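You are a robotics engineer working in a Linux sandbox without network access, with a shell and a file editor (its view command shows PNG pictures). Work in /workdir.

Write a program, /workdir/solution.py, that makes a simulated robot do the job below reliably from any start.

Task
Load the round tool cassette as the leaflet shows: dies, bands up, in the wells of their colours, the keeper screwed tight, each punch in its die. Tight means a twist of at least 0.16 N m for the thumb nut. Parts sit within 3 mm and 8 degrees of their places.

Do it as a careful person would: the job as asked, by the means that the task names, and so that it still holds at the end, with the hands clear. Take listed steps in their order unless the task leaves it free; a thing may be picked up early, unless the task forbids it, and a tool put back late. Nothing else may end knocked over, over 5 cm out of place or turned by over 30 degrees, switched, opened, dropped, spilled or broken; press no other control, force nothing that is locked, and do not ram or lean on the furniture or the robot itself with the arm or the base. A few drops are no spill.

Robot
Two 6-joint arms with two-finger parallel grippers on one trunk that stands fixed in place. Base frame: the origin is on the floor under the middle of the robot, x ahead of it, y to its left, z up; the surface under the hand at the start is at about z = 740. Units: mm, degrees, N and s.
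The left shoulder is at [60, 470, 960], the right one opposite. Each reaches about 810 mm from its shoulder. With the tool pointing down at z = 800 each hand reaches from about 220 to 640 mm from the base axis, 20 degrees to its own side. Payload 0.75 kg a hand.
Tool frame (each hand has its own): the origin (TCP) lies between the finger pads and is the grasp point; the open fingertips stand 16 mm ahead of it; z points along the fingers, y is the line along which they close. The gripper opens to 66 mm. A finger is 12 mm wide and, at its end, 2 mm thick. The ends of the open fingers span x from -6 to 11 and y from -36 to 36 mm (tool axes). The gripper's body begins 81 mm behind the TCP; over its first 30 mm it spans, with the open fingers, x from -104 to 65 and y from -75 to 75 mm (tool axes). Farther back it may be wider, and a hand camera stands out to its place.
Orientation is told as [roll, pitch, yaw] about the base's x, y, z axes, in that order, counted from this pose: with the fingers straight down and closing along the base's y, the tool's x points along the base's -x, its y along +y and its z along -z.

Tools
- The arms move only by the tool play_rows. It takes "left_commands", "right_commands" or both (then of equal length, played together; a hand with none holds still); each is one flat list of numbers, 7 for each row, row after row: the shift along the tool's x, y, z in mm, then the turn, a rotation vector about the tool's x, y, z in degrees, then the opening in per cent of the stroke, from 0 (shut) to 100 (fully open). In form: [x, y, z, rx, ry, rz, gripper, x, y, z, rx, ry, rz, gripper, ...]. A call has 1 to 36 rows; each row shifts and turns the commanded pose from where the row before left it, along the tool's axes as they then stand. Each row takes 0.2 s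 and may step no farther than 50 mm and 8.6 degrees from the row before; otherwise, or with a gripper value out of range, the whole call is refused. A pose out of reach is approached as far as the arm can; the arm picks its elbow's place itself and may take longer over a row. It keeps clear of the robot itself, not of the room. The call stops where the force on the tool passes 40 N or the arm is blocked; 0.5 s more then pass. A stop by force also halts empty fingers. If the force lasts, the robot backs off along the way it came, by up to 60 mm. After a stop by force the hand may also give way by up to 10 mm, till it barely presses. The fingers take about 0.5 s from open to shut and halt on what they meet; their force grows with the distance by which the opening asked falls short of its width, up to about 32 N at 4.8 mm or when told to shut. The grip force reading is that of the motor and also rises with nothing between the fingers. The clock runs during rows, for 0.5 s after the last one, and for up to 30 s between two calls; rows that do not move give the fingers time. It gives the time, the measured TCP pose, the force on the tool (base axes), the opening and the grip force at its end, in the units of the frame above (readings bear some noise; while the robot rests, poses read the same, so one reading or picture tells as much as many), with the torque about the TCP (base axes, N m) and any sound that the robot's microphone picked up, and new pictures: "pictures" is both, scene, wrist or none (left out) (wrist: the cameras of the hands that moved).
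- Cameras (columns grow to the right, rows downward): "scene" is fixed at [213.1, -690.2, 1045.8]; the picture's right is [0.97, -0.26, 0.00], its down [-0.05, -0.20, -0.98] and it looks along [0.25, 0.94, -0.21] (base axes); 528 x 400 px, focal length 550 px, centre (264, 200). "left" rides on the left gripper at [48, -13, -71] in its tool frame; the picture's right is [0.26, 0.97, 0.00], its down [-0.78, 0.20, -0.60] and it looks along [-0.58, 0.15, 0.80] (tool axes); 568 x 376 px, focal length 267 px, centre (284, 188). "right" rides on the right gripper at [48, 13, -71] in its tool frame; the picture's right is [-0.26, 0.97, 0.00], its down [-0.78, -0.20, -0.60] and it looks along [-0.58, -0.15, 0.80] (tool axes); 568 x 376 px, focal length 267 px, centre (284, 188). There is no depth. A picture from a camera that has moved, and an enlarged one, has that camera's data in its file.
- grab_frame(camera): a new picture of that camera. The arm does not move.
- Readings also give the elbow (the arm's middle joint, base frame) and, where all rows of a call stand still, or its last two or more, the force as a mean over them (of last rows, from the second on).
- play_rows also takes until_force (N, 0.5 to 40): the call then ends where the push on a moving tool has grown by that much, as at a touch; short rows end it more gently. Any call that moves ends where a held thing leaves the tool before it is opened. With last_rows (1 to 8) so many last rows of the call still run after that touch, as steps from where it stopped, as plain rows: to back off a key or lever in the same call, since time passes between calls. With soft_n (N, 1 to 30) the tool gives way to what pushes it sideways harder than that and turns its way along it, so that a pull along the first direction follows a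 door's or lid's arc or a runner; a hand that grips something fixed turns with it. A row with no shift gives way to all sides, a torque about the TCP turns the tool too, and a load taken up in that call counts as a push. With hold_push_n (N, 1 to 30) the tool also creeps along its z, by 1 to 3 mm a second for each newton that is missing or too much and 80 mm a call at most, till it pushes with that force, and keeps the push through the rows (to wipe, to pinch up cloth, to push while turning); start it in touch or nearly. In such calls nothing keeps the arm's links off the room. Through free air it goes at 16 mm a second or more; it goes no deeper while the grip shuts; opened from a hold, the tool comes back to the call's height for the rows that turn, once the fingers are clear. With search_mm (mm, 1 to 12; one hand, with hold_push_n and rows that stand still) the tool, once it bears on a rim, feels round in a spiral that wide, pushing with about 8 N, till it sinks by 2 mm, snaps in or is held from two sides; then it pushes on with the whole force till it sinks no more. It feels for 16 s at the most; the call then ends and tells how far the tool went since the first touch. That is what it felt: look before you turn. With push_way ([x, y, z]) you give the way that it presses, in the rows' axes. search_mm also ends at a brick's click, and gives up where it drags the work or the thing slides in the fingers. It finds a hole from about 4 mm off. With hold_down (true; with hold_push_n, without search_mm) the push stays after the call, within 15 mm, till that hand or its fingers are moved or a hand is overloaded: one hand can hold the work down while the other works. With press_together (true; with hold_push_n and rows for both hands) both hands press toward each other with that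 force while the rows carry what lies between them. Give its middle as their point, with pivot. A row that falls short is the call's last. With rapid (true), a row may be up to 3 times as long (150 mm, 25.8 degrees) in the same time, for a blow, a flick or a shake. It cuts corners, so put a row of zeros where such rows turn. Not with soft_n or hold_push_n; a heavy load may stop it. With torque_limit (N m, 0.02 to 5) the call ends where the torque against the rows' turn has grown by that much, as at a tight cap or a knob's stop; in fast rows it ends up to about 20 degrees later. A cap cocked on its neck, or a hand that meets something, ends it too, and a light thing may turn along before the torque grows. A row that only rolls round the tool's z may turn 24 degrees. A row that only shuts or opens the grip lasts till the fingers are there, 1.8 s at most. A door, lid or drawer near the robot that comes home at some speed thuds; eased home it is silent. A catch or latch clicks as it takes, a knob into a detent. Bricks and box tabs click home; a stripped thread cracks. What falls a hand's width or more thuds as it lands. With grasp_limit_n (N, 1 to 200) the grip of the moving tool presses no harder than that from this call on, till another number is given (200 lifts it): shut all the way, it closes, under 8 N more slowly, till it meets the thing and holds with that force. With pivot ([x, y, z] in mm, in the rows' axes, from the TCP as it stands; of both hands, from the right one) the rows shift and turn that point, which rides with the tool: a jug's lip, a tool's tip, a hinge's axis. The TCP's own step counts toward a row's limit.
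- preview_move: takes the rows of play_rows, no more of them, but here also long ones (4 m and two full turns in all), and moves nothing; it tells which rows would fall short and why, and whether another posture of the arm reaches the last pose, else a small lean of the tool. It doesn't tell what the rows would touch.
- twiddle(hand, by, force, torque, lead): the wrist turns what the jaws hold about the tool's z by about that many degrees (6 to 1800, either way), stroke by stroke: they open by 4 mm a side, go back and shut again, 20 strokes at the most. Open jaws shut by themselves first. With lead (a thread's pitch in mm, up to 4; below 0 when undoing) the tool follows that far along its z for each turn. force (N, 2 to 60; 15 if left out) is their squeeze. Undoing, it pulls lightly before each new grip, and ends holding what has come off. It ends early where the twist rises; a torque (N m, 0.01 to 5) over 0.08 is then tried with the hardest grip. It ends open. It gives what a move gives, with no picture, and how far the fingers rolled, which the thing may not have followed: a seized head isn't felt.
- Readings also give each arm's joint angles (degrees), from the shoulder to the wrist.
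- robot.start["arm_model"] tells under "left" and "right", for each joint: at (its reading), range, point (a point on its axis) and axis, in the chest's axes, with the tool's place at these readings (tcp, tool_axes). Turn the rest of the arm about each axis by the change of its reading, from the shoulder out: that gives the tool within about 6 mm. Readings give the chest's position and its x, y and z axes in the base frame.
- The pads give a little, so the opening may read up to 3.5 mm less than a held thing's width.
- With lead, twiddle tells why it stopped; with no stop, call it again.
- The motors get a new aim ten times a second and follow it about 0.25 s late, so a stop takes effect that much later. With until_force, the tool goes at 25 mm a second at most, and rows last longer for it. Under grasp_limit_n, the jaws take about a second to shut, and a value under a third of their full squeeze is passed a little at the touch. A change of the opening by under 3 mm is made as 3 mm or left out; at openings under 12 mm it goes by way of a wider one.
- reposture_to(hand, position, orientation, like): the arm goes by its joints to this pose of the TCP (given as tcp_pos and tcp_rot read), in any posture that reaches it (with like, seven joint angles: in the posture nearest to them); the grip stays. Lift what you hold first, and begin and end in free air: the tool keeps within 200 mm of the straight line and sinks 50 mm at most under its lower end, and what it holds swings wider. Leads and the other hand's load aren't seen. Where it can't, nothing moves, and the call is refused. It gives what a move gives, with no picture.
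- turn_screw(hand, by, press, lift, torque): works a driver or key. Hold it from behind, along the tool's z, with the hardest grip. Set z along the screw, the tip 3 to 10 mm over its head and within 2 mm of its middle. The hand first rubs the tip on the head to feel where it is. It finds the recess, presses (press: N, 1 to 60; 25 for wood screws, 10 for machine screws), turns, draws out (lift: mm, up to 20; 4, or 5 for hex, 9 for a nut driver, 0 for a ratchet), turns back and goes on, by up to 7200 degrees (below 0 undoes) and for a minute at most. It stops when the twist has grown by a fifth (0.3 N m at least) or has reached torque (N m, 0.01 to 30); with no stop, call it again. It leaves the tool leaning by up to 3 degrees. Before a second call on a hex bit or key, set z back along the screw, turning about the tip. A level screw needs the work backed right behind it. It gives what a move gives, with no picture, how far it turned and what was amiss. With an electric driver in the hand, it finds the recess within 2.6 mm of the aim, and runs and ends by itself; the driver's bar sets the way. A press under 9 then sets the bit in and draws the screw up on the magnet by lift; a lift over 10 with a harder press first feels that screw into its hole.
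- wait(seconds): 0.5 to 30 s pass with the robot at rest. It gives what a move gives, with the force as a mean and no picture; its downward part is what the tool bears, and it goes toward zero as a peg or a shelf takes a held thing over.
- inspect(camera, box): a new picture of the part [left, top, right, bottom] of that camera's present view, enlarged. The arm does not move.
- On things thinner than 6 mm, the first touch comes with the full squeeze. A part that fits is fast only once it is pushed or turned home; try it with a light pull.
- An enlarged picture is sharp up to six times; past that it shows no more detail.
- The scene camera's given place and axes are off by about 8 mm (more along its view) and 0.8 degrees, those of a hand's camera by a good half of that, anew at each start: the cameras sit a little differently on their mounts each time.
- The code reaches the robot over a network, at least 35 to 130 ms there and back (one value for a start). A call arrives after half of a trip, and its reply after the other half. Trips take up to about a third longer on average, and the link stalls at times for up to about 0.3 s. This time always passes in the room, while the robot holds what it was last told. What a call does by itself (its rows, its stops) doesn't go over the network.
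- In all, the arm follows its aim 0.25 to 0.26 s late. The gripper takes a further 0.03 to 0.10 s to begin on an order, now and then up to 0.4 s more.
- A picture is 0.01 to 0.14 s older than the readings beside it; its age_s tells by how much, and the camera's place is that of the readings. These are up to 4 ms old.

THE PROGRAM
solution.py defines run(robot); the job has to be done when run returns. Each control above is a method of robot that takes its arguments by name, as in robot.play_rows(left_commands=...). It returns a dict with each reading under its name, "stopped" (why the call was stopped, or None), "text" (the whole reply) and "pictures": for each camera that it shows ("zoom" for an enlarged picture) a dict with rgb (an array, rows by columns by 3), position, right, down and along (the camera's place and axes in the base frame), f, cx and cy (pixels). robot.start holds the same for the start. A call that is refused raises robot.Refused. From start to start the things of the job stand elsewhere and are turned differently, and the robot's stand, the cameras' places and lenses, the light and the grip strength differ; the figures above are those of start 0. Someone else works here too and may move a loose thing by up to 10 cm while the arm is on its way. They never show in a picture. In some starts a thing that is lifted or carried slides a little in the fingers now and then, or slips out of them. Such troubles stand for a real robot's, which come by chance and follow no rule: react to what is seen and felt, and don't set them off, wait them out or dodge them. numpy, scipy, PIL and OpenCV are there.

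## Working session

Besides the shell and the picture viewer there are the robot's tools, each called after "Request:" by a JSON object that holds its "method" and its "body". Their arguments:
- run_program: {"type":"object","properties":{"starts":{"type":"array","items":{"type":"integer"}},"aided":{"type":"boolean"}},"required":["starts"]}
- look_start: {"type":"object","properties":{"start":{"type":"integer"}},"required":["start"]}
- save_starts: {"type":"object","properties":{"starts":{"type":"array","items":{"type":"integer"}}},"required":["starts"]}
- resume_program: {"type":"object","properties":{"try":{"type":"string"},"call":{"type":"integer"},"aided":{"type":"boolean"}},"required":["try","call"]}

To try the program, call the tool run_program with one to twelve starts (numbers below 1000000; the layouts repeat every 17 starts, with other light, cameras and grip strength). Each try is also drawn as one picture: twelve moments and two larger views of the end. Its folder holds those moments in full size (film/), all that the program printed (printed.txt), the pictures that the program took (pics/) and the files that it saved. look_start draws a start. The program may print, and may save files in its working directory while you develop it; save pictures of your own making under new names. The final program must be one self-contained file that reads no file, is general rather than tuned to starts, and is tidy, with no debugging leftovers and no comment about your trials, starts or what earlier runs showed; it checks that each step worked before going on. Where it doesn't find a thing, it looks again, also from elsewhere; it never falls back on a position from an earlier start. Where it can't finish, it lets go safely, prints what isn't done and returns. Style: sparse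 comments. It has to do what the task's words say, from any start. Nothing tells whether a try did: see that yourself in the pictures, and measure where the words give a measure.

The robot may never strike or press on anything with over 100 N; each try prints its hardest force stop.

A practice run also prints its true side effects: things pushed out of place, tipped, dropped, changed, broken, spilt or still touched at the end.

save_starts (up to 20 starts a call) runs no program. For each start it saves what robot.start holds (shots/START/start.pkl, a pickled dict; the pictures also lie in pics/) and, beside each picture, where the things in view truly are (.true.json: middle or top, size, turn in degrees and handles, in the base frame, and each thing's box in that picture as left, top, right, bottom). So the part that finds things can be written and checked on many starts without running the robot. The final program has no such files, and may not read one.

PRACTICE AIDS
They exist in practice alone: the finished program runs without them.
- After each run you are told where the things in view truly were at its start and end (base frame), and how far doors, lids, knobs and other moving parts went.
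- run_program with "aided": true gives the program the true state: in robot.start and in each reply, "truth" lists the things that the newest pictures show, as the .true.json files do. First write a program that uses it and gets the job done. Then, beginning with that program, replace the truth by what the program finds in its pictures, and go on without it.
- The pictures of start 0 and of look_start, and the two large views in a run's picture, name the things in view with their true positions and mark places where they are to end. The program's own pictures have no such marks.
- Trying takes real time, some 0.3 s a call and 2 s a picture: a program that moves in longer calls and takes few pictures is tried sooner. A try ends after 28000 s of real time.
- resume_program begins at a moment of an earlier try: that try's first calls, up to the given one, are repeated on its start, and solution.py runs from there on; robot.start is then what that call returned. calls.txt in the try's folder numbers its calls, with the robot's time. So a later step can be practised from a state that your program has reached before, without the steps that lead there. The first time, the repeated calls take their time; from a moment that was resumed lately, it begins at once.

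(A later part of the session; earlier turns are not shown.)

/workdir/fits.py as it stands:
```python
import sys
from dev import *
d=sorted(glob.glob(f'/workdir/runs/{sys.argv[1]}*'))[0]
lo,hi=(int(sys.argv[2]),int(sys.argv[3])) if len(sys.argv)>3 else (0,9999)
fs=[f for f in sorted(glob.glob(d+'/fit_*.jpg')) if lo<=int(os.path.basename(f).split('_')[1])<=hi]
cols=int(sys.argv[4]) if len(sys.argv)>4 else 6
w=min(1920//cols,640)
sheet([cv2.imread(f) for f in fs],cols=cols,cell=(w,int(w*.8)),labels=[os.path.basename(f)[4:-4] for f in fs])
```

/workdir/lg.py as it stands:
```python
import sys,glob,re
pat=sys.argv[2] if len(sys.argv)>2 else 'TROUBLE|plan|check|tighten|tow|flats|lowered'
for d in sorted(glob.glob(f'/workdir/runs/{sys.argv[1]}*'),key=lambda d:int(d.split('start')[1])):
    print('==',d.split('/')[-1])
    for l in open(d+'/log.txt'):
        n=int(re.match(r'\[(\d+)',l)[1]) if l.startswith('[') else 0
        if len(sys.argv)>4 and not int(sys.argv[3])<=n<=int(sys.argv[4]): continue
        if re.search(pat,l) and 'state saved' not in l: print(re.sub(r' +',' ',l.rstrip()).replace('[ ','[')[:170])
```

Request:
{"method": "run_program", "body": {"starts": [311,321,1000,322,323,324,325,326,327,328,329,330], "aided": true}}

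```text
start 311: the program ran to its end; ended at 581 s after 366 calls; force stops 0; side effects: none; picture: runs/039_start311/film.png
truly, at the start (base frame, mm): cassette base middle [490.0, 58.0, 769.0], turned -91.0 degrees; red upsetting die middle [403.0, 274.0, 753.0], turned -59.0 degrees; red upsetting punch middle [535.0, -35.0, 771.0], turned 68.0 degrees; yellow hexagon die middle [547.0, 221.0, 753.0], turned 98.0 degrees; yellow hexagon punch middle [635.0, -65.0, 749.0], turned 135.0 degrees; blue piercing die middle [321.0, 139.0, 753.0], turned -144.0 degrees; blue piercing punch middle [527.0, 151.0, 771.0], turned -65.0 degrees; keeper disc middle [366.0, -212.0, 748.0], turned 141.0 degrees; thumb nut middle [333.0, 24.0, 748.0], turned 5.0 degrees; carbide segment middle [395.0, -387.0, 754.0], turned 110.0 degrees; carbide segment middle [460.0, -387.0, 754.0], turned -110.0 degrees; punch stand middle [601.0, -166.0, 752.0], turned -75.0 degrees; carbide segment middle [395.0, -445.0, 754.0], turned -10.0 degrees; carbide segment middle [460.0, -445.0, 754.0], turned 10.0 degrees
truly, at the end (base frame, mm): cassette base middle [469.0, 77.0, 769.0], turned -88.0 degrees; red upsetting die middle [502.0, 78.0, 759.0], turned 4.0 degrees; red upsetting punch middle [502.0, 78.0, 787.0], turned 103.0 degrees; yellow hexagon die middle [452.0, 105.0, 759.0], turned 122.0 degrees; yellow hexagon punch middle [452.0, 105.0, 787.0], turned -178.0 degrees; blue piercing die middle [454.0, 48.0, 759.0], turned -159.0 degrees; blue piercing punch middle [454.0, 48.0, 787.0], turned -100.0 degrees; keeper disc middle [469.0, 77.0, 780.0], turned 152.0 degrees; thumb nut middle [469.0, 77.0, 797.0], turned 44.0 degrees; carbide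 segment middle [395.0, -445.0, 754.0], turned -10.0 degrees; carbide segment middle [395.0, -387.0, 754.0], turned 110.0 degrees; carbide segment middle [460.0, -445.0, 754.0], turned 10.0 degrees; carbide segment middle [460.0, -387.0, 754.0], turned -110.0 degrees; flanged casing middle [465.0, -570.0, 757.0], turned -90.0 degrees; carbide segment middle [525.0, -445.0, 754.0], turned 175.0 degrees; carbide segment middle [525.0, -387.0, 754.0], turned 40.0 degrees
left hand: stopped in row 5 (left hand): the held thing left the tool; the commanded pose is now the measured one
The wrist reads a twist of 0.33 N m at the nut.
The cassette is loaded.

start 321: the program ran to its end; ended at 392 s after 327 calls; force stops 0; side effects: none; picture: runs/039_start321/film.png
truly, at the start (base frame, mm): cassette base middle [370.0, 24.0, 769.0], turned 180.0 degrees; red upsetting die middle [290.0, 220.0, 753.0], turned -17.0 degrees; red upsetting punch middle [580.0, -121.0, 771.0], turned 52.0 degrees; yellow hexagon die middle [516.0, 46.0, 753.0], turned -30.0 degrees; yellow hexagon punch middle [525.0, -16.0, 771.0], turned 1.0 degrees; blue piercing die middle [516.0, 284.0, 753.0], turned -103.0 degrees; blue piercing punch middle [344.0, -99.0, 771.0], turned 70.0 degrees; keeper disc middle [383.0, -251.0, 748.0], turned 128.0 degrees; thumb nut middle [577.0, -178.0, 748.0], turned -46.0 degrees; punch stand middle [510.0, -135.0, 752.0], turned -90.0 degrees; carbide segment middle [410.0, -387.0, 754.0], turned -110.0 degrees; carbide segment middle [345.0, -387.0, 754.0], turned 110.0 degrees; carbide segment middle [475.0, -387.0, 754.0], turned 40.0 degrees; carbide segment middle [410.0, -445.0, 754.0], turned 10.0 degrees; carbide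 segment middle [345.0, -445.0, 754.0], turned -10.0 degrees; carbide segment middle [475.0, -445.0, 754.0], turned 175.0 degrees
truly, at the end (base frame, mm): cassette base middle [370.0, 24.0, 769.0], turned 180.0 degrees; red upsetting die middle [370.0, -8.0, 759.0], turned -28.0 degrees; red upsetting punch middle [580.0, -121.0, 771.0], turned 52.0 degrees; yellow hexagon die middle [399.0, 41.0, 759.0], turned -90.0 degrees; yellow hexagon punch middle [525.0, -16.0, 771.0], turned 1.0 degrees; blue piercing die middle [342.0, 41.0, 759.0], turned -97.0 degrees; blue piercing punch middle [344.0, -99.0, 771.0], turned 70.0 degrees; keeper disc middle [377.0, -286.0, 748.0], turned 140.0 degrees; thumb nut middle [577.0, -178.0, 748.0], turned -46.0 degrees; carbide segment middle [345.0, -445.0, 754.0], turned -10.0 degrees; carbide segment middle [345.0, -387.0, 754.0], turned 110.0 degrees; carbide segment middle [410.0, -445.0, 754.0], turned 10.0 degrees; carbide segment middle [410.0, -387.0, 754.0], turned -110.0 degrees; flanged casing middle [415.0, -570.0, 757.0], turned -90.0 degrees; carbide segment middle [475.0, -445.0, 754.0], turned 175.0 degrees; carbide segment middle [475.0, -387.0, 754.0], turned 40.0 degrees
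the keeper is not where it was
Not done: keeper, nut, yellow punch, red punch, blue punch

start 1000: the program ran to its end; ended at 907 s after 630 calls; force stops 0; side effects: none; picture: runs/039_start1000/film.png
truly, at the start (base frame, mm): cassette base middle [430.0, 64.0, 769.0], turned 97.0 degrees; red upsetting die middle [303.0, 124.0, 753.0], turned 157.0 degrees; red upsetting punch middle [552.0, 54.0, 771.0], turned 16.0 degrees; yellow hexagon die middle [549.0, 213.0, 753.0], turned 72.0 degrees; yellow hexagon punch middle [583.0, -120.0, 771.0], turned -61.0 degrees; blue piercing die middle [606.0, 46.0, 753.0], turned -172.0 degrees; blue piercing punch middle [457.0, -135.0, 749.0], turned -117.0 degrees; keeper disc middle [344.0, -105.0, 748.0], turned -121.0 degrees; thumb nut middle [454.0, -249.0, 748.0], turned 77.0 degrees; punch stand middle [516.0, -128.0, 752.0], turned -96.0 degrees; carbide segment middle [345.0, -387.0, 754.0], turned 110.0 degrees; carbide segment middle [410.0, -387.0, 754.0], turned -110.0 degrees; carbide segment middle [475.0, -387.0, 754.0], turned 40.0 degrees; carbide segment middle [345.0, -445.0, 754.0], turned -10.0 degrees; carbide segment middle [410.0, -445.0, 754.0], turned 10.0 degrees; carbide segment middle [475.0, -445.0, 754.0], turned 175.0 degrees
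truly, at the end (base frame, mm): cassette base middle [436.0, 64.0, 769.0], turned 97.0 degrees; red upsetting die middle [404.0, 60.0, 759.0], turned -172.0 degrees; red upsetting punch middle [404.0, 60.0, 787.0], turned 23.0 degrees; yellow hexagon die middle [456.0, 38.0, 759.0], turned 68.0 degrees; yellow hexagon punch middle [457.0, 38.0, 787.0], turned -52.0 degrees; blue piercing die middle [449.0, 95.0, 759.0], turned 54.0 degrees; blue piercing punch middle [449.0, 94.0, 787.0], turned 141.0 degrees; keeper disc middle [436.0, 64.0, 780.0], turned -143.0 degrees; thumb nut middle [436.0, 64.0, 797.0], turned 136.0 degrees; carbide segment middle [345.0, -445.0, 754.0], turned -10.0 degrees; carbide segment middle [345.0, -387.0, 754.0], turned 110.0 degrees; carbide segment middle [410.0, -445.0, 754.0], turned 10.0 degrees; carbide segment middle [410.0, -387.0, 754.0], turned -110.0 degrees; flanged casing middle [415.0, -570.0, 757.0], turned -90.0 degrees; carbide segment middle [475.0, -445.0, 754.0], turned 175.0 degrees; carbide segment middle [475.0, -387.0, 754.0], turned 40.0 degrees
the yellow die is not where it was
left hand: stopped in row 6 (left hand): the held thing left the tool; the commanded pose is now the measured one
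The wrist reads a twist of 0.26 N m at the nut.
The cassette is loaded.

start 322: the program ran to its end; ended at 610 s after 380 calls; force stops 3, the hardest at 40 N; side effects: none; picture: runs/039_start322/film.png
truly, at the start (base frame, mm): cassette base middle [361.0, 120.0, 769.0], turned 127.0 degrees; red upsetting die middle [512.0, 88.0, 753.0], turned -78.0 degrees; red upsetting punch middle [378.0, -91.0, 771.0], turned -14.0 degrees; yellow hexagon die middle [301.0, 263.0, 753.0], turned -73.0 degrees; yellow hexagon punch middle [527.0, -226.0, 771.0], turned -14.0 degrees; blue piercing die middle [486.0, 280.0, 753.0], turned 0.0 degrees; blue piercing punch middle [618.0, -88.0, 771.0], turned 4.0 degrees; keeper disc middle [615.0, 64.0, 748.0], turned 80.0 degrees; thumb nut middle [408.0, -1.0, 748.0], turned 136.0 degrees; carbide segment middle [395.0, -337.0, 754.0], turned 110.0 degrees; carbide segment middle [460.0, -337.0, 754.0], turned -110.0 degrees; punch stand middle [560.0, -85.0, 752.0], turned -90.0 degrees; carbide segment middle [395.0, -395.0, 754.0], turned -10.0 degrees; carbide segment middle [525.0, -337.0, 754.0], turned 40.0 degrees; carbide segment middle [525.0, -395.0, 754.0], turned 175.0 degrees
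truly, at the end (base frame, mm): cassette base middle [359.0, 121.0, 769.0], turned 126.0 degrees; red upsetting die middle [332.0, 102.0, 759.0], turned -34.0 degrees; red upsetting punch middle [332.0, 102.0, 787.0], turned -33.0 degrees; yellow hexagon die middle [389.0, 108.0, 759.0], turned -85.0 degrees; yellow hexagon punch middle [388.0, 108.0, 787.0], turned 35.0 degrees; blue piercing die middle [355.0, 154.0, 759.0], turned -13.0 degrees; blue piercing punch middle [355.0, 154.0, 787.0], turned 33.0 degrees; keeper disc middle [359.0, 122.0, 780.0], turned 126.0 degrees; thumb nut middle [359.0, 121.0, 797.0], turned 144.0 degrees; carbide segment middle [395.0, -395.0, 754.0], turned -10.0 degrees; carbide segment middle [395.0, -337.0, 754.0], turned 110.0 degrees; carbide segment middle [460.0, -395.0, 754.0], turned 10.0 degrees; flanged casing middle [465.0, -520.0, 757.0], turned -90.0 degrees; carbide segment middle [460.0, -337.0, 754.0], turned -110.0 degrees; carbide segment middle [525.0, -395.0, 754.0], turned 175.0 degrees; carbide segment middle [525.0, -337.0, 754.0], turned 40.0 degrees
The wrist reads a twist of 0.31 N m at the nut.
right hand: stopped in row 3 (right hand): the force on the tool passed its limit at 40 N (the readings are from after the stop); the commanded pose is now the measured one
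right hand: stopped in row 8 (right hand): the force on the tool passed its limit at 40 N (the readings are from after the stop); the commanded pose is now the measured one
right hand: stopped in row 8 (right hand): the force on the tool passed its limit at 40 N (the readings are from after the stop); the commanded pose is now the measured one
The cassette is loaded.

start 323: the program ran to its end; ended at 511 s after 317 calls; force stops 0; side effects: none; picture: runs/039_start323/film.png
truly, at the start (base frame, mm): cassette base middle [383.0, 162.0, 769.0], turned -79.0 degrees; red upsetting die middle [601.0, 350.0, 753.0], turned -82.0 degrees; red upsetting punch middle [398.0, 34.0, 771.0], turned -154.0 degrees; yellow hexagon die middle [434.0, 295.0, 753.0], turned 125.0 degrees; yellow hexagon punch middle [566.0, 153.0, 771.0], turned -117.0 degrees; blue piercing die middle [502.0, 150.0, 753.0], turned -172.0 degrees; blue piercing punch middle [492.0, -163.0, 771.0], turned 17.0 degrees; keeper disc middle [351.0, -77.0, 748.0], turned -176.0 degrees; thumb nut middle [580.0, -153.0, 748.0], turned 156.0 degrees; carbide segment middle [345.0, -287.0, 754.0], turned 110.0 degrees; carbide segment middle [410.0, -287.0, 754.0], turned -110.0 degrees; punch stand middle [510.0, -35.0, 752.0], turned -90.0 degrees; carbide segment middle [345.0, -345.0, 754.0], turned -10.0 degrees; carbide segment middle [475.0, -287.0, 754.0], turned 40.0 degrees; carbide segment middle [410.0, -345.0, 754.0], turned 10.0 degrees; carbide segment middle [475.0, -345.0, 754.0], turned 175.0 degrees
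truly, at the end (base frame, mm): cassette base middle [382.0, 162.0, 769.0], turned -79.0 degrees; red upsetting die middle [415.0, 169.0, 759.0], turned 38.0 degrees; red upsetting punch middle [415.0, 169.0, 787.0], turned -118.0 degrees; yellow hexagon die middle [361.0, 187.0, 759.0], turned 131.0 degrees; yellow hexagon punch middle [361.0, 187.0, 787.0], turned -109.0 degrees; blue piercing die middle [372.0, 131.0, 759.0], turned 137.0 degrees; blue piercing punch middle [372.0, 131.0, 787.0], turned 73.0 degrees; keeper disc middle [382.0, 162.0, 780.0], turned 161.0 degrees; thumb nut middle [382.0, 162.0, 797.0], turned -162.0 degrees; carbide segment middle [345.0, -345.0, 754.0], turned -10.0 degrees; flanged casing middle [415.0, -470.0, 757.0], turned -90.0 degrees; carbide segment middle [345.0, -287.0, 754.0], turned 110.0 degrees; carbide segment middle [410.0, -345.0, 754.0], turned 10.0 degrees; carbide segment middle [410.0, -287.0, 754.0], turned -110.0 degrees; clamp ring middle [415.0, -595.0, 748.0], turned -70.0 degrees; carbide segment middle [475.0, -345.0, 754.0], turned 175.0 degrees
the nut is not where it was
The wrist reads a twist of 0.35 N m at the nut.
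The cassette is loaded.

start 324: the program ran to its end; ended at 542 s after 353 calls; force stops 0; side effects: none; picture: runs/039_start324/film.png
truly, at the start (base frame, mm): cassette base middle [362.0, 151.0, 769.0], turned -62.0 degrees; red upsetting die middle [466.0, 304.0, 753.0], turned -140.0 degrees; red upsetting punch middle [452.0, -100.0, 771.0], turned 144.0 degrees; yellow hexagon die middle [441.0, -35.0, 753.0], turned 95.0 degrees; yellow hexagon punch middle [535.0, 178.0, 771.0], turned -87.0 degrees; blue piercing die middle [370.0, 398.0, 753.0], turned 166.0 degrees; blue piercing punch middle [529.0, 111.0, 771.0], turned 139.0 degrees; keeper disc middle [318.0, -23.0, 748.0], turned -80.0 degrees; thumb nut middle [302.0, -129.0, 748.0], turned -54.0 degrees; carbide segment middle [345.0, -287.0, 754.0], turned 110.0 degrees; punch stand middle [510.0, -35.0, 752.0], turned -90.0 degrees; carbide segment middle [410.0, -287.0, 754.0], turned -110.0 degrees; carbide segment middle [475.0, -287.0, 754.0], turned 40.0 degrees; carbide segment middle [345.0, -345.0, 754.0], turned -10.0 degrees; carbide segment middle [410.0, -345.0, 754.0], turned 10.0 degrees; carbide segment middle [475.0, -345.0, 754.0], turned 175.0 degrees
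truly, at the end (base frame, mm): cassette base middle [365.0, 152.0, 769.0], turned -62.0 degrees; red upsetting die middle [394.0, 168.0, 759.0], turned -109.0 degrees; red upsetting punch middle [394.0, 168.0, 787.0], turned -147.0 degrees; yellow hexagon die middle [337.0, 169.0, 759.0], turned 88.0 degrees; yellow hexagon punch middle [337.0, 169.0, 787.0], turned -92.0 degrees; blue piercing die middle [364.0, 119.0, 759.0], turned 120.0 degrees; blue piercing punch middle [364.0, 119.0, 787.0], turned 125.0 degrees; keeper disc middle [365.0, 152.0, 780.0], turned -60.0 degrees; thumb nut middle [365.0, 152.0, 797.0], turned -14.0 degrees; carbide segment middle [345.0, -345.0, 754.0], turned -10.0 degrees; flanged casing middle [415.0, -470.0, 757.0], turned -90.0 degrees; carbide segment middle [345.0, -287.0, 754.0], turned 110.0 degrees; carbide segment middle [410.0, -345.0, 754.0], turned 10.0 degrees; carbide segment middle [410.0, -287.0, 754.0], turned -110.0 degrees; clamp ring middle [415.0, -595.0, 748.0], turned -70.0 degrees; carbide segment middle [475.0, -345.0, 754.0], turned 175.0 degrees
The wrist reads a twist of 0.32 N m at the nut.
The cassette is loaded.

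start 325: the program ran to its end; ended at 466 s after 325 calls; force stops 0; side effects: none; picture: runs/039_start325/film.png
truly, at the start (base frame, mm): cassette base middle [433.0, 126.0, 769.0], turned -88.0 degrees; red upsetting die middle [314.0, 355.0, 753.0], turned -156.0 degrees; red upsetting punch middle [528.0, 73.0, 771.0], turned 80.0 degrees; yellow hexagon die middle [341.0, 248.0, 753.0], turned -161.0 degrees; yellow hexagon punch middle [280.0, -133.0, 771.0], turned -111.0 degrees; blue piercing die middle [402.0, 300.0, 753.0], turned 161.0 degrees; blue piercing punch middle [380.0, -129.0, 771.0], turned -80.0 degrees; keeper disc middle [379.0, -26.0, 748.0], turned -86.0 degrees; thumb nut middle [482.0, 248.0, 748.0], turned 150.0 degrees; punch stand middle [510.0, -35.0, 752.0], turned -90.0 degrees; carbide segment middle [345.0, -287.0, 754.0], turned 110.0 degrees; leaflet middle [710.0, 21.0, 873.0], turned -92.0 degrees; carbide segment middle [410.0, -287.0, 754.0], turned -110.0 degrees; carbide segment middle [345.0, -345.0, 754.0], turned -10.0 degrees; carbide segment middle [475.0, -287.0, 754.0], turned 40.0 degrees; carbide segment middle [410.0, -345.0, 754.0], turned 10.0 degrees
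truly, at the end (base frame, mm): cassette base middle [432.0, 127.0, 769.0], turned -89.0 degrees; red upsetting punch middle [466.0, 127.0, 787.0], turned 101.0 degrees; yellow hexagon die middle [416.0, 155.0, 759.0], turned -179.0 degrees; yellow hexagon punch middle [416.0, 155.0, 787.0], turned -59.0 degrees; blue piercing die middle [416.0, 98.0, 759.0], turned 96.0 degrees; blue piercing punch middle [416.0, 98.0, 787.0], turned 12.0 degrees; keeper disc middle [432.0, 127.0, 780.0], turned -89.0 degrees; thumb nut middle [432.0, 127.0, 797.0], turned 157.0 degrees; carbide segment middle [345.0, -345.0, 754.0], turned -10.0 degrees; flanged casing middle [415.0, -470.0, 757.0], turned -90.0 degrees; carbide segment middle [410.0, -345.0, 754.0], turned 10.0 degrees; carbide segment middle [345.0, -287.0, 754.0], turned 110.0 degrees; carbide segment middle [410.0, -287.0, 754.0], turned -110.0 degrees; clamp ring middle [415.0, -595.0, 748.0], turned -70.0 degrees; carbide segment middle [475.0, -345.0, 754.0], turned 175.0 degrees; carbide segment middle [475.0, -287.0, 754.0], turned 40.0 degrees
The wrist reads a twist of 0.32 N m at the nut.
The cassette is loaded.

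start 326: the program ran to its end; ended at 732 s after 468 calls; force stops 0; side effects: none; picture: runs/039_start326/film.png
truly, at the start (base frame, mm): cassette base middle [484.0, 333.0, 769.0], turned 0.0 degrees; red upsetting die middle [301.0, 233.0, 753.0], turned -171.0 degrees; red upsetting punch middle [505.0, -184.0, 771.0], turned 100.0 degrees; yellow hexagon die middle [336.0, 141.0, 753.0], turned 47.0 degrees; yellow hexagon punch middle [426.0, 191.0, 771.0], turned -128.0 degrees; blue piercing die middle [485.0, 127.0, 753.0], turned -72.0 degrees; blue piercing punch middle [422.0, -117.0, 771.0], turned -150.0 degrees; keeper disc middle [452.0, 6.0, 748.0], turned -75.0 degrees; thumb nut middle [559.0, 148.0, 748.0], turned 147.0 degrees; carbide segment middle [395.0, -287.0, 754.0], turned 110.0 degrees; punch stand middle [560.0, -35.0, 752.0], turned -90.0 degrees; carbide segment middle [395.0, -345.0, 754.0], turned -10.0 degrees; carbide segment middle [525.0, -287.0, 754.0], turned 40.0 degrees
truly, at the end (base frame, mm): cassette base middle [479.0, 334.0, 769.0], turned -1.0 degrees; red upsetting die middle [479.0, 367.0, 759.0], turned 160.0 degrees; red upsetting punch middle [479.0, 367.0, 787.0], turned 8.0 degrees; yellow hexagon die middle [450.0, 318.0, 759.0], turned 29.0 degrees; yellow hexagon punch middle [450.0, 318.0, 787.0], turned -91.0 degrees; blue piercing die middle [507.0, 317.0, 759.0], turned -84.0 degrees; blue piercing punch middle [507.0, 317.0, 787.0], turned -100.0 degrees; keeper disc middle [479.0, 334.0, 780.0], turned -1.0 degrees; thumb nut middle [479.0, 334.0, 797.0], turned -47.0 degrees; carbide segment middle [395.0, -345.0, 754.0], turned -10.0 degrees; carbide segment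 middle [395.0, -287.0, 754.0], turned 110.0 degrees; flanged casing middle [465.0, -470.0, 757.0], turned -90.0 degrees; carbide segment middle [460.0, -345.0, 754.0], turned 10.0 degrees; clamp ring middle [465.0, -595.0, 748.0], turned -70.0 degrees; carbide segment middle [525.0, -345.0, 754.0], turned 175.0 degrees
left hand: stopped in row 6 (left hand): the held thing left the tool; the commanded pose is now the measured one
the yellow die is not where it was
The wrist reads a twist of 0.32 N m at the nut.
right hand: stopped in row 5 (right hand): the held thing left the tool; the commanded pose is now the measured one
The cassette is loaded.

start 327: the program ran to its end; ended at 549 s after 364 calls; force stops 0; side effects: none; picture: runs/039_start327/film.png
truly, at the start (base frame, mm): cassette base middle [401.0, 104.0, 769.0], turned -89.0 degrees; red upsetting die middle [529.0, 75.0, 753.0], turned -174.0 degrees; red upsetting punch middle [448.0, -17.0, 771.0], turned 141.0 degrees; yellow hexagon die middle [283.0, 75.0, 753.0], turned 157.0 degrees; yellow hexagon punch middle [518.0, -137.0, 771.0], turned 41.0 degrees; blue piercing die middle [479.0, 358.0, 753.0], turned 135.0 degrees; blue piercing punch middle [548.0, 246.0, 771.0], turned 57.0 degrees; keeper disc middle [356.0, -49.0, 748.0], turned 87.0 degrees; thumb nut middle [334.0, 247.0, 748.0], turned 169.0 degrees; carbide segment middle [345.0, -287.0, 754.0], turned 110.0 degrees; punch stand middle [510.0, -35.0, 752.0], turned -90.0 degrees; leaflet middle [729.0, 129.0, 873.0], turned -87.0 degrees; carbide segment middle [410.0, -287.0, 754.0], turned -110.0 degrees; carbide segment middle [345.0, -345.0, 754.0], turned -10.0 degrees; carbide segment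 middle [475.0, -287.0, 754.0], turned 40.0 degrees; carbide segment middle [410.0, -345.0, 754.0], turned 10.0 degrees
truly, at the end (base frame, mm): cassette base middle [401.0, 104.0, 769.0], turned -92.0 degrees; red upsetting die middle [434.0, 103.0, 759.0], turned -137.0 degrees; red upsetting punch middle [434.0, 103.0, 787.0], turned 171.0 degrees; yellow hexagon die middle [385.0, 133.0, 759.0], turned 178.0 degrees; yellow hexagon punch middle [385.0, 133.0, 787.0], turned 58.0 degrees; blue piercing die middle [383.0, 76.0, 759.0], turned 69.0 degrees; blue piercing punch middle [384.0, 76.0, 787.0], turned 111.0 degrees; keeper disc middle [401.0, 104.0, 780.0], turned 148.0 degrees; thumb nut middle [401.0, 104.0, 797.0], turned 163.0 degrees; carbide segment middle [345.0, -345.0, 754.0], turned -10.0 degrees; flanged casing middle [415.0, -470.0, 757.0], turned -90.0 degrees; carbide segment middle [410.0, -345.0, 754.0], turned 10.0 degrees; carbide segment middle [345.0, -287.0, 754.0], turned 110.0 degrees; carbide segment middle [410.0, -287.0, 754.0], turned -110.0 degrees; clamp ring middle [415.0, -595.0, 748.0], turned -70.0 degrees; carbide segment middle [475.0, -345.0, 754.0], turned 175.0 degrees
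The wrist reads a twist of 0.32 N m at the nut.
The cassette is loaded.

start 328: the program ran to its end; ended at 610 s after 373 calls; force stops 0; side effects: none; picture: runs/039_start328/film.png
truly, at the start (base frame, mm): cassette base middle [490.0, 58.0, 769.0], turned -91.0 degrees; red upsetting die middle [403.0, 274.0, 753.0], turned -59.0 degrees; red upsetting punch middle [535.0, -35.0, 771.0], turned 68.0 degrees; yellow hexagon die middle [547.0, 220.0, 753.0], turned 98.0 degrees; yellow hexagon punch middle [635.0, -66.0, 749.0], turned 135.0 degrees; blue piercing die middle [321.0, 139.0, 753.0], turned -144.0 degrees; blue piercing punch middle [527.0, 151.0, 771.0], turned -65.0 degrees; keeper disc middle [366.0, -212.0, 748.0], turned 141.0 degrees; thumb nut middle [333.0, 24.0, 748.0], turned 5.0 degrees
truly, at the end (base frame, mm): cassette base middle [466.0, 80.0, 769.0], turned -94.0 degrees; red upsetting die middle [499.0, 77.0, 759.0], turned -2.0 degrees; red upsetting punch middle [499.0, 77.0, 787.0], turned 106.0 degrees; yellow hexagon die middle [452.0, 109.0, 759.0], turned 115.0 degrees; yellow hexagon punch middle [452.0, 109.0, 787.0], turned 175.0 degrees; blue piercing die middle [447.0, 52.0, 759.0], turned -161.0 degrees; blue piercing punch middle [448.0, 52.0, 787.0], turned -95.0 degrees; keeper disc middle [466.0, 80.0, 780.0], turned 145.0 degrees; thumb nut middle [466.0, 80.0, 797.0], turned 45.0 degrees; carbide segment middle [395.0, -445.0, 754.0], turned -10.0 degrees; carbide segment middle [395.0, -387.0, 754.0], turned 110.0 degrees; carbide segment middle [460.0, -445.0, 754.0], turned 10.0 degrees; carbide segment middle [460.0, -387.0, 754.0], turned -110.0 degrees; flanged casing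 middle [465.0, -570.0, 757.0], turned -90.0 degrees; carbide segment middle [525.0, -445.0, 754.0], turned 175.0 degrees; carbide segment middle [525.0, -387.0, 754.0], turned 40.0 degrees
The wrist reads a twist of 0.33 N m at the nut.
The cassette is loaded.

start 329: the program ran to its end; ended at 492 s after 320 calls; force stops 0; side effects: none; picture: runs/039_start329/film.png
truly, at the start (base frame, mm): cassette base middle [475.0, 77.0, 769.0], turned -89.0 degrees; red upsetting die middle [576.0, 152.0, 753.0], turned -85.0 degrees; red upsetting punch middle [553.0, 214.0, 771.0], turned -132.0 degrees; yellow hexagon die middle [293.0, 303.0, 753.0], turned -5.0 degrees; yellow hexagon punch middle [405.0, 181.0, 771.0], turned -20.0 degrees; blue piercing die middle [576.0, 73.0, 753.0], turned -169.0 degrees; blue piercing punch middle [446.0, -205.0, 771.0], turned 115.0 degrees; keeper disc middle [405.0, -76.0, 748.0], turned -89.0 degrees; thumb nut middle [320.0, 15.0, 748.0], turned 143.0 degrees; punch stand middle [560.0, -85.0, 752.0], turned -90.0 degrees; carbide segment middle [395.0, -337.0, 754.0], turned 110.0 degrees; carbide segment middle [460.0, -337.0, 754.0], turned -110.0 degrees
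truly, at the end (base frame, mm): cassette base middle [473.0, 78.0, 769.0], turned -93.0 degrees; red upsetting die middle [506.0, 76.0, 759.0], turned -50.0 degrees; red upsetting punch middle [506.0, 77.0, 787.0], turned -111.0 degrees; yellow hexagon die middle [458.0, 107.0, 759.0], turned -2.0 degrees; yellow hexagon punch middle [458.0, 107.0, 787.0], turned -2.0 degrees; blue piercing die middle [456.0, 51.0, 759.0], turned -120.0 degrees; blue piercing punch middle [455.0, 50.0, 787.0], turned 175.0 degrees; keeper disc middle [473.0, 78.0, 780.0], turned -93.0 degrees; thumb nut middle [473.0, 78.0, 797.0], turned -174.0 degrees; carbide segment middle [395.0, -395.0, 754.0], turned -10.0 degrees; carbide segment middle [395.0, -337.0, 754.0], turned 110.0 degrees; carbide segment middle [460.0, -395.0, 754.0], turned 10.0 degrees; flanged casing middle [465.0, -520.0, 757.0], turned -90.0 degrees; carbide segment middle [460.0, -337.0, 754.0], turned -110.0 degrees; carbide segment middle [525.0, -395.0, 754.0], turned 175.0 degrees; carbide segment middle [525.0, -337.0, 754.0], turned 40.0 degrees
The wrist reads a twist of 0.32 N m at the nut.
The cassette is loaded.

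start 330: the program ran to its end; ended at 495 s after 306 calls; force stops 0; side effects: none; picture: runs/039_start330/film.png
truly, at the start (base frame, mm): cassette base middle [378.0, 126.0, 769.0], turned -100.0 degrees; red upsetting die middle [318.0, 356.0, 753.0], turned -41.0 degrees; red upsetting punch middle [530.0, 166.0, 771.0], turned 178.0 degrees; yellow hexagon die middle [396.0, 297.0, 753.0], turned -2.0 degrees; yellow hexagon punch middle [531.0, 113.0, 771.0], turned -125.0 degrees; blue piercing die middle [503.0, 328.0, 753.0], turned -164.0 degrees; blue piercing punch middle [257.0, -130.0, 771.0], turned -76.0 degrees; keeper disc middle [392.0, -38.0, 748.0], turned -1.0 degrees; thumb nut middle [286.0, -7.0, 748.0], turned -115.0 degrees; punch stand middle [510.0, -35.0, 752.0], turned -90.0 degrees; carbide segment middle [345.0, -287.0, 754.0], turned 110.0 degrees; carbide segment middle [410.0, -287.0, 754.0], turned -110.0 degrees; carbide segment middle [475.0, -287.0, 754.0], turned 40.0 degrees; carbide segment middle [345.0, -345.0, 754.0], turned -10.0 degrees; carbide segment middle [410.0, -345.0, 754.0], turned 10.0 degrees; carbide segment middle [475.0, -345.0, 754.0], turned 175.0 degrees
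truly, at the end (base frame, mm): cassette base middle [377.0, 126.0, 769.0], turned -100.0 degrees; red upsetting die middle [410.0, 120.0, 759.0], turned -59.0 degrees; red upsetting punch middle [410.0, 120.0, 787.0], turned -168.0 degrees; yellow hexagon die middle [366.0, 157.0, 759.0], turned -10.0 degrees; yellow hexagon punch middle [366.0, 157.0, 787.0], turned -130.0 degrees; blue piercing die middle [356.0, 101.0, 759.0], turned 152.0 degrees; blue piercing punch middle [356.0, 101.0, 787.0], turned -140.0 degrees; keeper disc middle [377.0, 126.0, 780.0], turned 20.0 degrees; thumb nut middle [377.0, 126.0, 797.0], turned -86.0 degrees; carbide segment middle [345.0, -345.0, 754.0], turned -10.0 degrees; flanged casing middle [415.0, -470.0, 757.0], turned -90.0 degrees; carbide segment middle [345.0, -287.0, 754.0], turned 110.0 degrees; carbide segment middle [410.0, -287.0, 754.0], turned -110.0 degrees; clamp ring middle [415.0, -595.0, 748.0], turned -70.0 degrees; carbide segment middle [475.0, -345.0, 754.0], turned 175.0 degrees; carbide segment middle [475.0, -287.0, 754.0], turned 40.0 degrees
The wrist reads a twist of 0.32 N m at the nut.
The cassette is loaded.
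```

```bash
cd /workdir && python3 lg.py 039_start321 '.' 176 235 | cut -c1-150 | head -90
```

```text
== 039_start321
[176 213s] fit keeper 0 0.79 miss [0.16 -0.07 -0.06 -0.14 0.06 0.02] surprise 0.9
[178 215s] fit keeper 0 0.71 miss [0.44 -0.6 -0.34 -0.18 -0.21 -0.02] surprise 3.1
[179 217s] at grip [0.05 -1.36 -4.5 ]
[185 222s] held keeper 0.68 [1.07 -2.53 -0.14 -0.02 0.12 0.31] gap 25.2
[185 222s] TRUTH keeper [374.0, -297.0, 789.0] 131.0 0 | believed held 0 [0. 0. 8.5] 0
[185 222s] TRUTH base [370.0, 24.0, 769.0] 180.0 0 | believed loose 0 [370.17 20.55 769.32] -180
[185 222s] travel right [378.58 -296.83 813.32] level 0 room 19.4 rows 3
[187 224s] held keeper 0.67 [0. 0.01 -0.01 0.02 0.02 0. ] gap 25.2
[189 228s] down [0.47 1.1 0.4 0.11 -0.12 0.47]
[193 232s] fit keeper 0 0.77 miss [-0.17 -8.36 -0.53 -0.18 -0.02 0.05] surprise 1.7
[193 232s] TRUTH keeper [371.0, -289.0, 748.0] 130.0 0 | believed loose 0 [372.58 -291.87 748.76] 10
[193 232s] TRUTH base [370.0, 24.0, 769.0] 180.0 0 | believed loose 0 [370.24 19.88 769.31] -180
[193 232s] plan keeper right cost 0.5 lean 5 yaw 10 open 48.0 rest None
[193 232s] travel right [368.93 -292.51 848.48] level 0 room 47.4 rows 3
[195 235s] fit keeper 0 0.78 miss [-0.02 0.28 0.11 -0.12 -0. 0.02] surprise 1.3
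[197 237s] fit keeper 0 0.7 miss [0.31 -0.4 -0.09 -0.16 -0.24 -0.01] surprise 2.4
[198 239s] at grip [-1.7 -0.18 -5.16]
[204 245s] held keeper 0.67 [1.38 -2.56 0.22 -0.05 -0.01 -0.39] gap 25.2
[204 245s] TRUTH keeper [372.0, -290.0, 791.0] 129.0 0 | believed held 0 [0. 0. 8.5] 0
[204 245s] TRUTH base [370.0, 24.0, 769.0] 180.0 0 | believed loose 0 [370.13 19.75 769.3 ] -180
[204 245s] travel right [377.28 -297.05 813.45] level 0 room 20.5 rows 3
[206 247s] held keeper 0.67 [0.02 0.02 -0.05 0.18 -0.03 0.05] gap 25.2
[208 250s] down [3.06 2.7 0.13 0.24 -0.57 0.42]
[212 254s] fit keeper 0 0.76 miss [0.25 -7.95 -0.29 -0.22 -0.04 0.44] surprise 1.8
[212 254s] TRUTH keeper [375.0, -287.0, 748.0] 130.0 0 | believed loose 0 [376.31 -290.01 748.65] 10
[212 254s] TRUTH base [370.0, 24.0, 769.0] 180.0 0 | believed loose 0 [370.24 19.24 769.29] -180
[212 254s] plan keeper right cost 0.5 lean 5 yaw 10 open 48.0 rest None
[212 254s] travel right [372.66 -290.64 848.37] level 0 room 48.4 rows 3
[214 258s] fit keeper 0 0.78 miss [0.56 0.37 0.14 -0.13 0.03 -0.06] surprise 2.7
[216 260s] fit keeper 0 0.71 miss [0.19 -0.24 -0.31 -0.21 -0.28 0.09] surprise 2.1
[217 261s] at grip [-1.02 -1.34 -4.96]
[223 267s] held keeper 0.69 [1.46 -2.5 -0.15 -0.19 0.12 0.04] gap 25.2
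[223 267s] TRUTH keeper [376.0, -289.0, 791.0] 130.0 0 | believed held 0 [0. 0. 8.5] 0
[223 267s] TRUTH base [370.0, 24.0, 769.0] 180.0 0 | believed loose 0 [370.28 19.26 769.29] -180
[223 267s] travel right [376.76 -297.44 813.33] level 0 room 21.1 rows 3
[225 269s] held keeper 0.67 [0.02 -0.02 -0.04 0.14 -0.04 0.05] gap 25.2
[227 273s] down [1.31 0.89 0.39 0.29 -0.14 0.46]
[231 277s] fit keeper 0 0.77 miss [-0.63 -2.28 -0.18 -0.08 0.01 1.03] surprise 0.6
[231 277s] TRUTH keeper [375.0, -293.0, 748.0] 130.0 0 | believed loose 0 [376.17 -296.65 748.59] 9
[231 277s] TRUTH base [370.0, 24.0, 769.0] 180.0 0 | believed loose 0 [370.24 19.1 769.28] -180
[231 277s] plan keeper right cost 0.5 lean 5 yaw 9 open 48.0 rest None
[231 277s] travel right [372.51 -297.23 848.32] level 0 room 47.5 rows 3
[233 280s] fit keeper 0 0.79 miss [0.33 0.32 0.14 -0.08 0.1 -0. ] surprise 1.9
[235 282s] fit keeper 0 0.69 miss [0.17 -0.39 -0.22 -0.17 -0.26 0.12] surprise 2.3
```

```bash
cd /workdir && python3 lg.py 039_start322 'TROUBLE|plan|lowered|TRUTH.*punch' 200 400 | cut -c1-170 | head -50
```

```text
== 039_start322
[239 390s] plan yellow punch right cost 6.2 lean 0 yaw 53 open 40.0 rest (array([315., 0., 740.]), 0)
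[256 420s] TRUTH yellow punch [325.0, -1.0, 771.0] -8.0 0 | believed loose 0 [315.5 0.32 770.58] 10
[256 420s] plan yellow punch left cost 0.2 lean 0 yaw -60 open 40.0 rest None
[265 438s] TRUTH yellow punch [324.0, 2.0, 811.0] -8.0 0 | believed held 0 [0. 0. 31.] 0
[280 455s] lowered 8.0 [-0.56 -0.41 10.2 ] [1.2, -1.2, 3.8]
[281 457s] lowered -5.0 [-0.27 -0.7 -0.18] [1.0, 0.2, 9.7]
[285 462s] TRUTH yellow punch [389.0, 108.0, 787.0] 35.0 0 | believed seated 0 [388.23 104.8 787.07] 64
[285 462s] plan red punch right cost 1.7 lean 20 yaw 80 open 40.0 rest None
[295 480s] TRUTH red punch [375.0, -97.0, 809.0] -13.0 1 | believed held 0 [0. 0. 31.] 0
[309 497s] lowered 8.0 [0.2 0.37 7.27] [-4.8, -10.2, 2.9]
[310 498s] lowered -5.0 [0.26 2.96 0.16] [0.8, -0.1, 9.7]
[314 502s] TRUTH red punch [332.0, 103.0, 787.0] -33.0 1 | believed seated 0 [332.17 100.59 787.11] -25
[314 502s] plan blue punch right cost 6.2 lean 35 yaw 43 open 40.0 rest None
[325 520s] TRUTH blue punch [604.0, -101.0, 810.0] 4.0 0 | believed held 0 [0. 0. 31.] 0
[335 533s] lowered 8.0 [3.54 0.32 16.53] [16.8, 29.4, -2.5]
[336 538s] lowered 8.0 [2.84 1.58 16.45] [-15.5, -28.8, 2.3]
[337 542s] lowered 8.0 [4.73 1.12 16.33] [-14.9, -26.8, 3.0]
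[340 546s] TROUBLE right hand: stopped in row 3 (right hand): the force on the tool passed its limit at 40 N (the readings are from after the stop); the commanded pose is
[342 550s] TROUBLE right hand: stopped in row 8 (right hand): the force on the tool passed its limit at 40 N (the readings are from after the stop); the commanded pose is
[344 554s] TROUBLE right hand: stopped in row 8 (right hand): the force on the tool passed its limit at 40 N (the readings are from after the stop); the commanded pose is
[344 554s] TRUTH blue punch [354.0, 116.0, 861.0] 57.0 30 | believed held 0 [0. 0. 31.] 0
[355 569s] TRUTH blue punch [333.0, -27.0, 771.0] 27.0 0 | believed loose 0 [330.52 -28.86 770.82] 20
[355 569s] plan blue punch left cost 0.1 lean 5 yaw -60 open 40.0 rest None
[366 590s] TRUTH blue punch [332.0, -26.0, 812.0] 27.0 0 | believed held 0 [0. 0. 31.] 0
[374 599s] lowered 8.0 [-0.58 -0.46 7.1 ] [3.2, -0.4, 4.3]
[375 601s] lowered -5.0 [0.22 -2.77 0.34] [1.3, -1.9, 16.9]
[379 605s] TRUTH blue punch [355.0, 154.0, 787.0] 33.0 0 | believed seated 0 [355.77 152.04 786.94] 25
```

```bash
cd /workdir && python3 t40.py 039_start321 176 186; cat t40.py; ls runs/039_start321/state* | head -20; python3 fits.py 039_start321 178 187 3
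```

```text
328
177 5 roll 1.3 tw -0.03 [375.6, -298.4, 778.5] 20.4 gap 48.3 F 0.0 [-10.3, -5.0, 4.8] 
179 4 roll -0.1 tw -0.08 [377.9, -297.4, 762.1] 20.1 gap 48.6 F 0.9 [-9.5, -1.9, 24.5] 
180 2 roll -0.3 tw -0.06 [378.0, -297.5, 762.1] 20.1 gap 48.6 F 0.8 [-5.3, 1.1, 22.7] 
181 2 roll -0.0 tw -0.08 [378.1, -297.6, 762.1] 20.1 gap 48.3 F 0.0 [-6.1, 0.7, 21.6] 
182 2 roll -0.1 tw -0.11 [378.2, -297.6, 762.1] 20.0 gap 48.3 F 0.2 [-6.7, 1.6, 25.3] 
183 2 roll 0.0 tw -0.05 [381.0, -297.5, 762.6] 19.1 gap 25.2 F 33.3 [-4.5, -0.2, 19.8] 
184 5 roll -0.5 tw 0.06 [381.0, -298.8, 803.9] 17.6 gap 25.2 F 32.7 [-1.8, 0.3, -10.7] 
from dev import *
from scipy.spatial.transform import Rotation as R
run=glob.glob(f'runs/{sys.argv[1]}*')[0]; lo,hi=int(sys.argv[2]),int(sys.argv[3])
out=[]
with open(run+'/log.pkl','rb') as f:
    while True:
        try: out.append(pickle.load(f))
        except Exception: break
print(len(out))
for k in range(len(out))[lo:hi]:
    n,kw,r=out[k]
    if n=='play_rows':
        side='left' if 'left_commands' in kw else 'right'
        c=np.array(kw[side+'_commands']).reshape(-1,7)
        z=(R.from_euler('xyz',r[side+'_tcp_rot'],degrees=True).as_matrix()@np.diag([-1,1,-1]))[:,2]
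        print(k,len(c),'roll %.1f'%c[:,5].sum(),'tw %.2f'%-np.dot(r[side+'_torque'],z),r[side+'_tcp_pos'],r[side+'_joint angles'][-1],'gap',r[side+'_finger_gap'],'F',r[side+'_finger_force'],r[side+'_force'],(r['stopped'] or '')[:30])
    elif r.get('truth') and len(sys.argv)>4:
        t={x['name']:x for x in r['truth']}
        if 'thumb nut' in t: print('     ',t['thumb nut']['yaw'],t['thumb nut']['centre'],t['cassette base']['yaw'])
runs/039_start321/state_068.pkl
runs/039_start321/state_076.pkl
runs/039_start321/state_095.pkl
runs/039_start321/state_103.pkl
runs/039_start321/state_116.pkl
runs/039_start321/state_125.pkl
runs/039_start321/state_144.pkl
runs/039_start321/state_152.pkl
runs/039_start321/state_155.pkl
runs/039_start321/state_166.pkl
runs/039_start321/state_174.pkl
runs/039_start321/state_185.pkl
runs/039_start321/state_193.pkl
runs/039_start321/state_204.pkl
runs/039_start321/state_212.pkl
runs/039_start321/state_223.pkl
runs/039_start321/state_231.pkl
runs/039_start321/state_242.pkl
runs/039_start321/state_250.pkl
runs/039_start321/state_261.pkl
```

View /workdir/tmp/m.png

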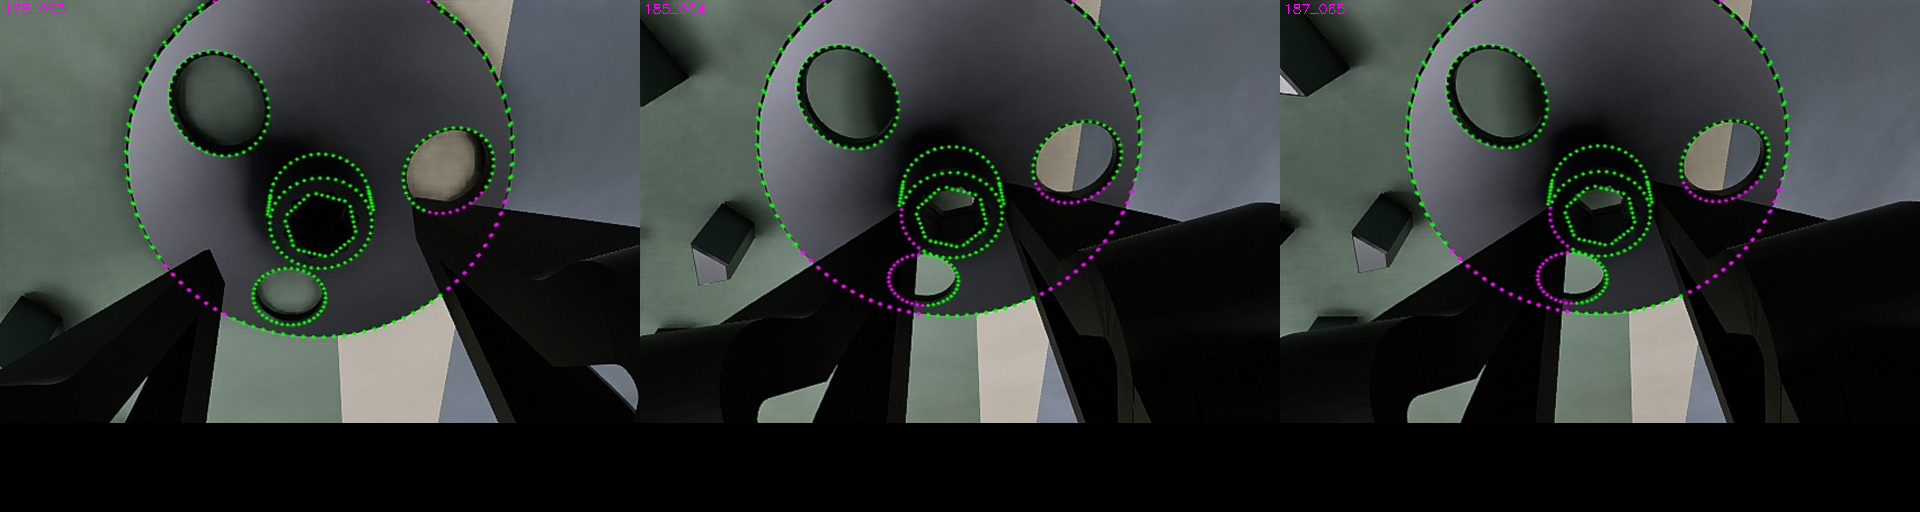

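```bash
cd /workdir && python3 lg.py 039_ 'camera ' | head -70; python3 lg.py 039_start321 'at grip|plan' 0 180
```

```text
== 039_start311
[0 0s] camera left 0.87 [0.21 0.71 0.59 0.1 0.25 -0.18]
[2 1s] camera left 0.87 [0.03 0.82 0.56 0.15 0.35 -0.22]
[2 1s] camera right 0.86 [1.16 2.28 5.54 0.08 -0.35 -0.07]
[4 3s] camera right 0.84 [1.29 2.29 5.83 0.13 -0.45 -0.04]
== 039_start321
[0 0s] camera left 0.58 [-0.6 1.07 3.18 0.48 0.08 -0.64]
[2 1s] camera left 0.85 [1.02 -0.72 7.83 0.03 0.11 -0.05]
[2 1s] camera right 0.79 [-3.48 2.14 -3.78 0.11 0.47 -0.79]
[4 3s] camera right 0.77 [-3.39 2.08 -3.62 0.08 0.87 -0.85]
== 039_start322
[0 0s] camera left 0.87 [-1.13 1.01 -1.79 0.18 0.02 0.17]
[2 1s] camera left 0.82 [-1.22 1.13 -1.86 0.24 0.08 0.17]
[2 1s] camera right 0.87 [-1.15 -0.06 -3.23 -0.05 -0.14 0.02]
[4 3s] camera right 0.85 [-0.92 -0.11 -3.26 -0.09 -0.27 0.04]
== 039_start323
[0 0s] camera left 0.86 [-6.15 1.88 3.31 -0.01 0.11 -0.27]
[2 1s] camera left 0.86 [-6.24 1.87 3.13 -0.05 0.16 -0.32]
[2 1s] camera right 0.87 [-0.45 2.61 -7.51 -0.28 -0.24 0.27]
[4 3s] camera right 0.86 [-0.19 2.32 -7.36 -0.45 -0.38 0.31]
== 039_start324
[0 0s] camera left 0.56 [-6.1 2.29 -0.54 0.36 0.09 -1.24]
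[2 1s] camera left 0.8 [-4.16 -0. 5.41 -0.12 0.28 -0.49]
[2 1s] camera right 0.81 [6.5 1.23 -3.01 -0.05 -0.02 -0.01]
[4 3s] camera right 0.86 [6.49 1.19 -2.75 -0.05 -0.03 -0.03]
== 039_start325
[0 0s] camera left 0.86 [-2.23 -10.15 -3.22 -0.02 0.09 0.3 ]
[2 1s] camera left 0.86 [-2.3 -10.39 -3.36 -0.18 0.13 0.29]
[2 1s] camera right 0.85 [-5.09 -0.6 -6.21 0.03 -0.06 0.15]
[4 3s] camera right 0.85 [-5.22 -0.57 -6.42 0.01 -0.02 0.25]
== 039_start326
[0 0s] camera left 0.86 [0.11 -0.61 6.03 -0.08 -0.04 -0.03]
[2 1s] camera left 0.86 [0.18 -0.46 6.12 0.03 -0.06 -0.04]
[2 1s] camera right 0.83 [-1.13 -0.85 1.4 -0.09 -0.22 -0.08]
[4 3s] camera right 0.84 [-0.89 -0.82 1.58 -0.06 -0.38 -0.06]
== 039_start327
[0 0s] camera left 0.87 [-2.89 1.4 -7. 0. -0.04 -0.26]
[2 1s] camera left 0.86 [-2.86 1.33 -6.76 -0.03 -0.05 -0.32]
[2 1s] camera right 0.62 [-1.65 3.31 7.17 0.29 -0.09 0.72]
[4 3s] camera right 0.85 [-2.78 2.8 9.83 0.4 0.04 0.48]
== 039_start328
[0 0s] camera left 0.86 [-3.27 5.41 0.55 -0.07 -0.12 -0.17]
[2 1s] camera left 0.85 [-3.23 5.39 0.55 -0.11 -0.14 -0.21]
[2 1s] camera right 0.58 [2.36 4.25 0.25 0.36 0.05 0.84]
[4 3s] camera right 0.85 [0.73 2.65 4.99 0.14 -0. 0.23]
== 039_start329
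[0 0s] camera left 0.86 [-1.62 4.54 -0.85 0.05 0.11 0.12]
[2 1s] camera left 0.87 [-1.68 4.57 -0.75 0.08 0.15 0.1 ]
[2 1s] camera right 0.87 [-1.66 5.75 7.9 -0.03 -0.29 0.21]
[4 3s] camera right 0.84 [-1.47 5.78 8.01 0.01 -0.43 0.26]
== 039_start330
[0 0s] camera left 0.86 [-2.16 0.35 7.67 -0.22 0.3 -0.34]
[2 2s] camera left 0.86 [-2.31 0.27 7.69 -0.28 0.4 -0.38]
[2 2s] camera right 0.85 [5.26 1.95 -7. -0.17 0.03 0.12]
[4 3s] camera right 0.84 [5.26 1.73 -6.77 -0.29 0.02 0.16]
== 039_start1000
[0 0s] camera left 0.87 [-0.84 5.66 4.22 -0.08 -0.03 -0.04]
[2 1s] camera left 0.86 [-0.86 5.69 4.19 -0.09 -0.01 -0.08]
[2 1s] camera right 0.86 [4.22 1.46 -3.89 0.13 -0.07 -0.18]
[4 3s] camera right 0.82 [4.32 1.4 -3.8 0.07 -0.14 -0.17]
== 039_start321
[68 78s] plan red die left cost 0.2 lean 5 yaw -57 open 56.0 rest None
[73 87s] at grip [0.89 -0.41 -0.46]
[95 110s] plan yellow die left cost 1.9 lean 15 yaw -49 open 56.0 rest None
[100 117s] at grip [-0.47 0.61 2.3 ]
[116 134s] plan blue die left cost 0.1 lean 0 yaw -65 open 56.0 rest None
[121 142s] at grip [-0.49 2.11 1.29]
[144 168s] plan keeper right cost 0.5 lean 5 yaw 8 open 48.0 rest None
[155 186s] plan keeper right cost 0.6 lean 5 yaw 8 open 48.0 rest None
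[160 194s] at grip [-1.48 -0.08 -5.09]
[174 210s] plan keeper right cost 0.5 lean 5 yaw 10 open 48.0 rest None
[179 217s] at grip [0.05 -1.36 -4.5 ]
```

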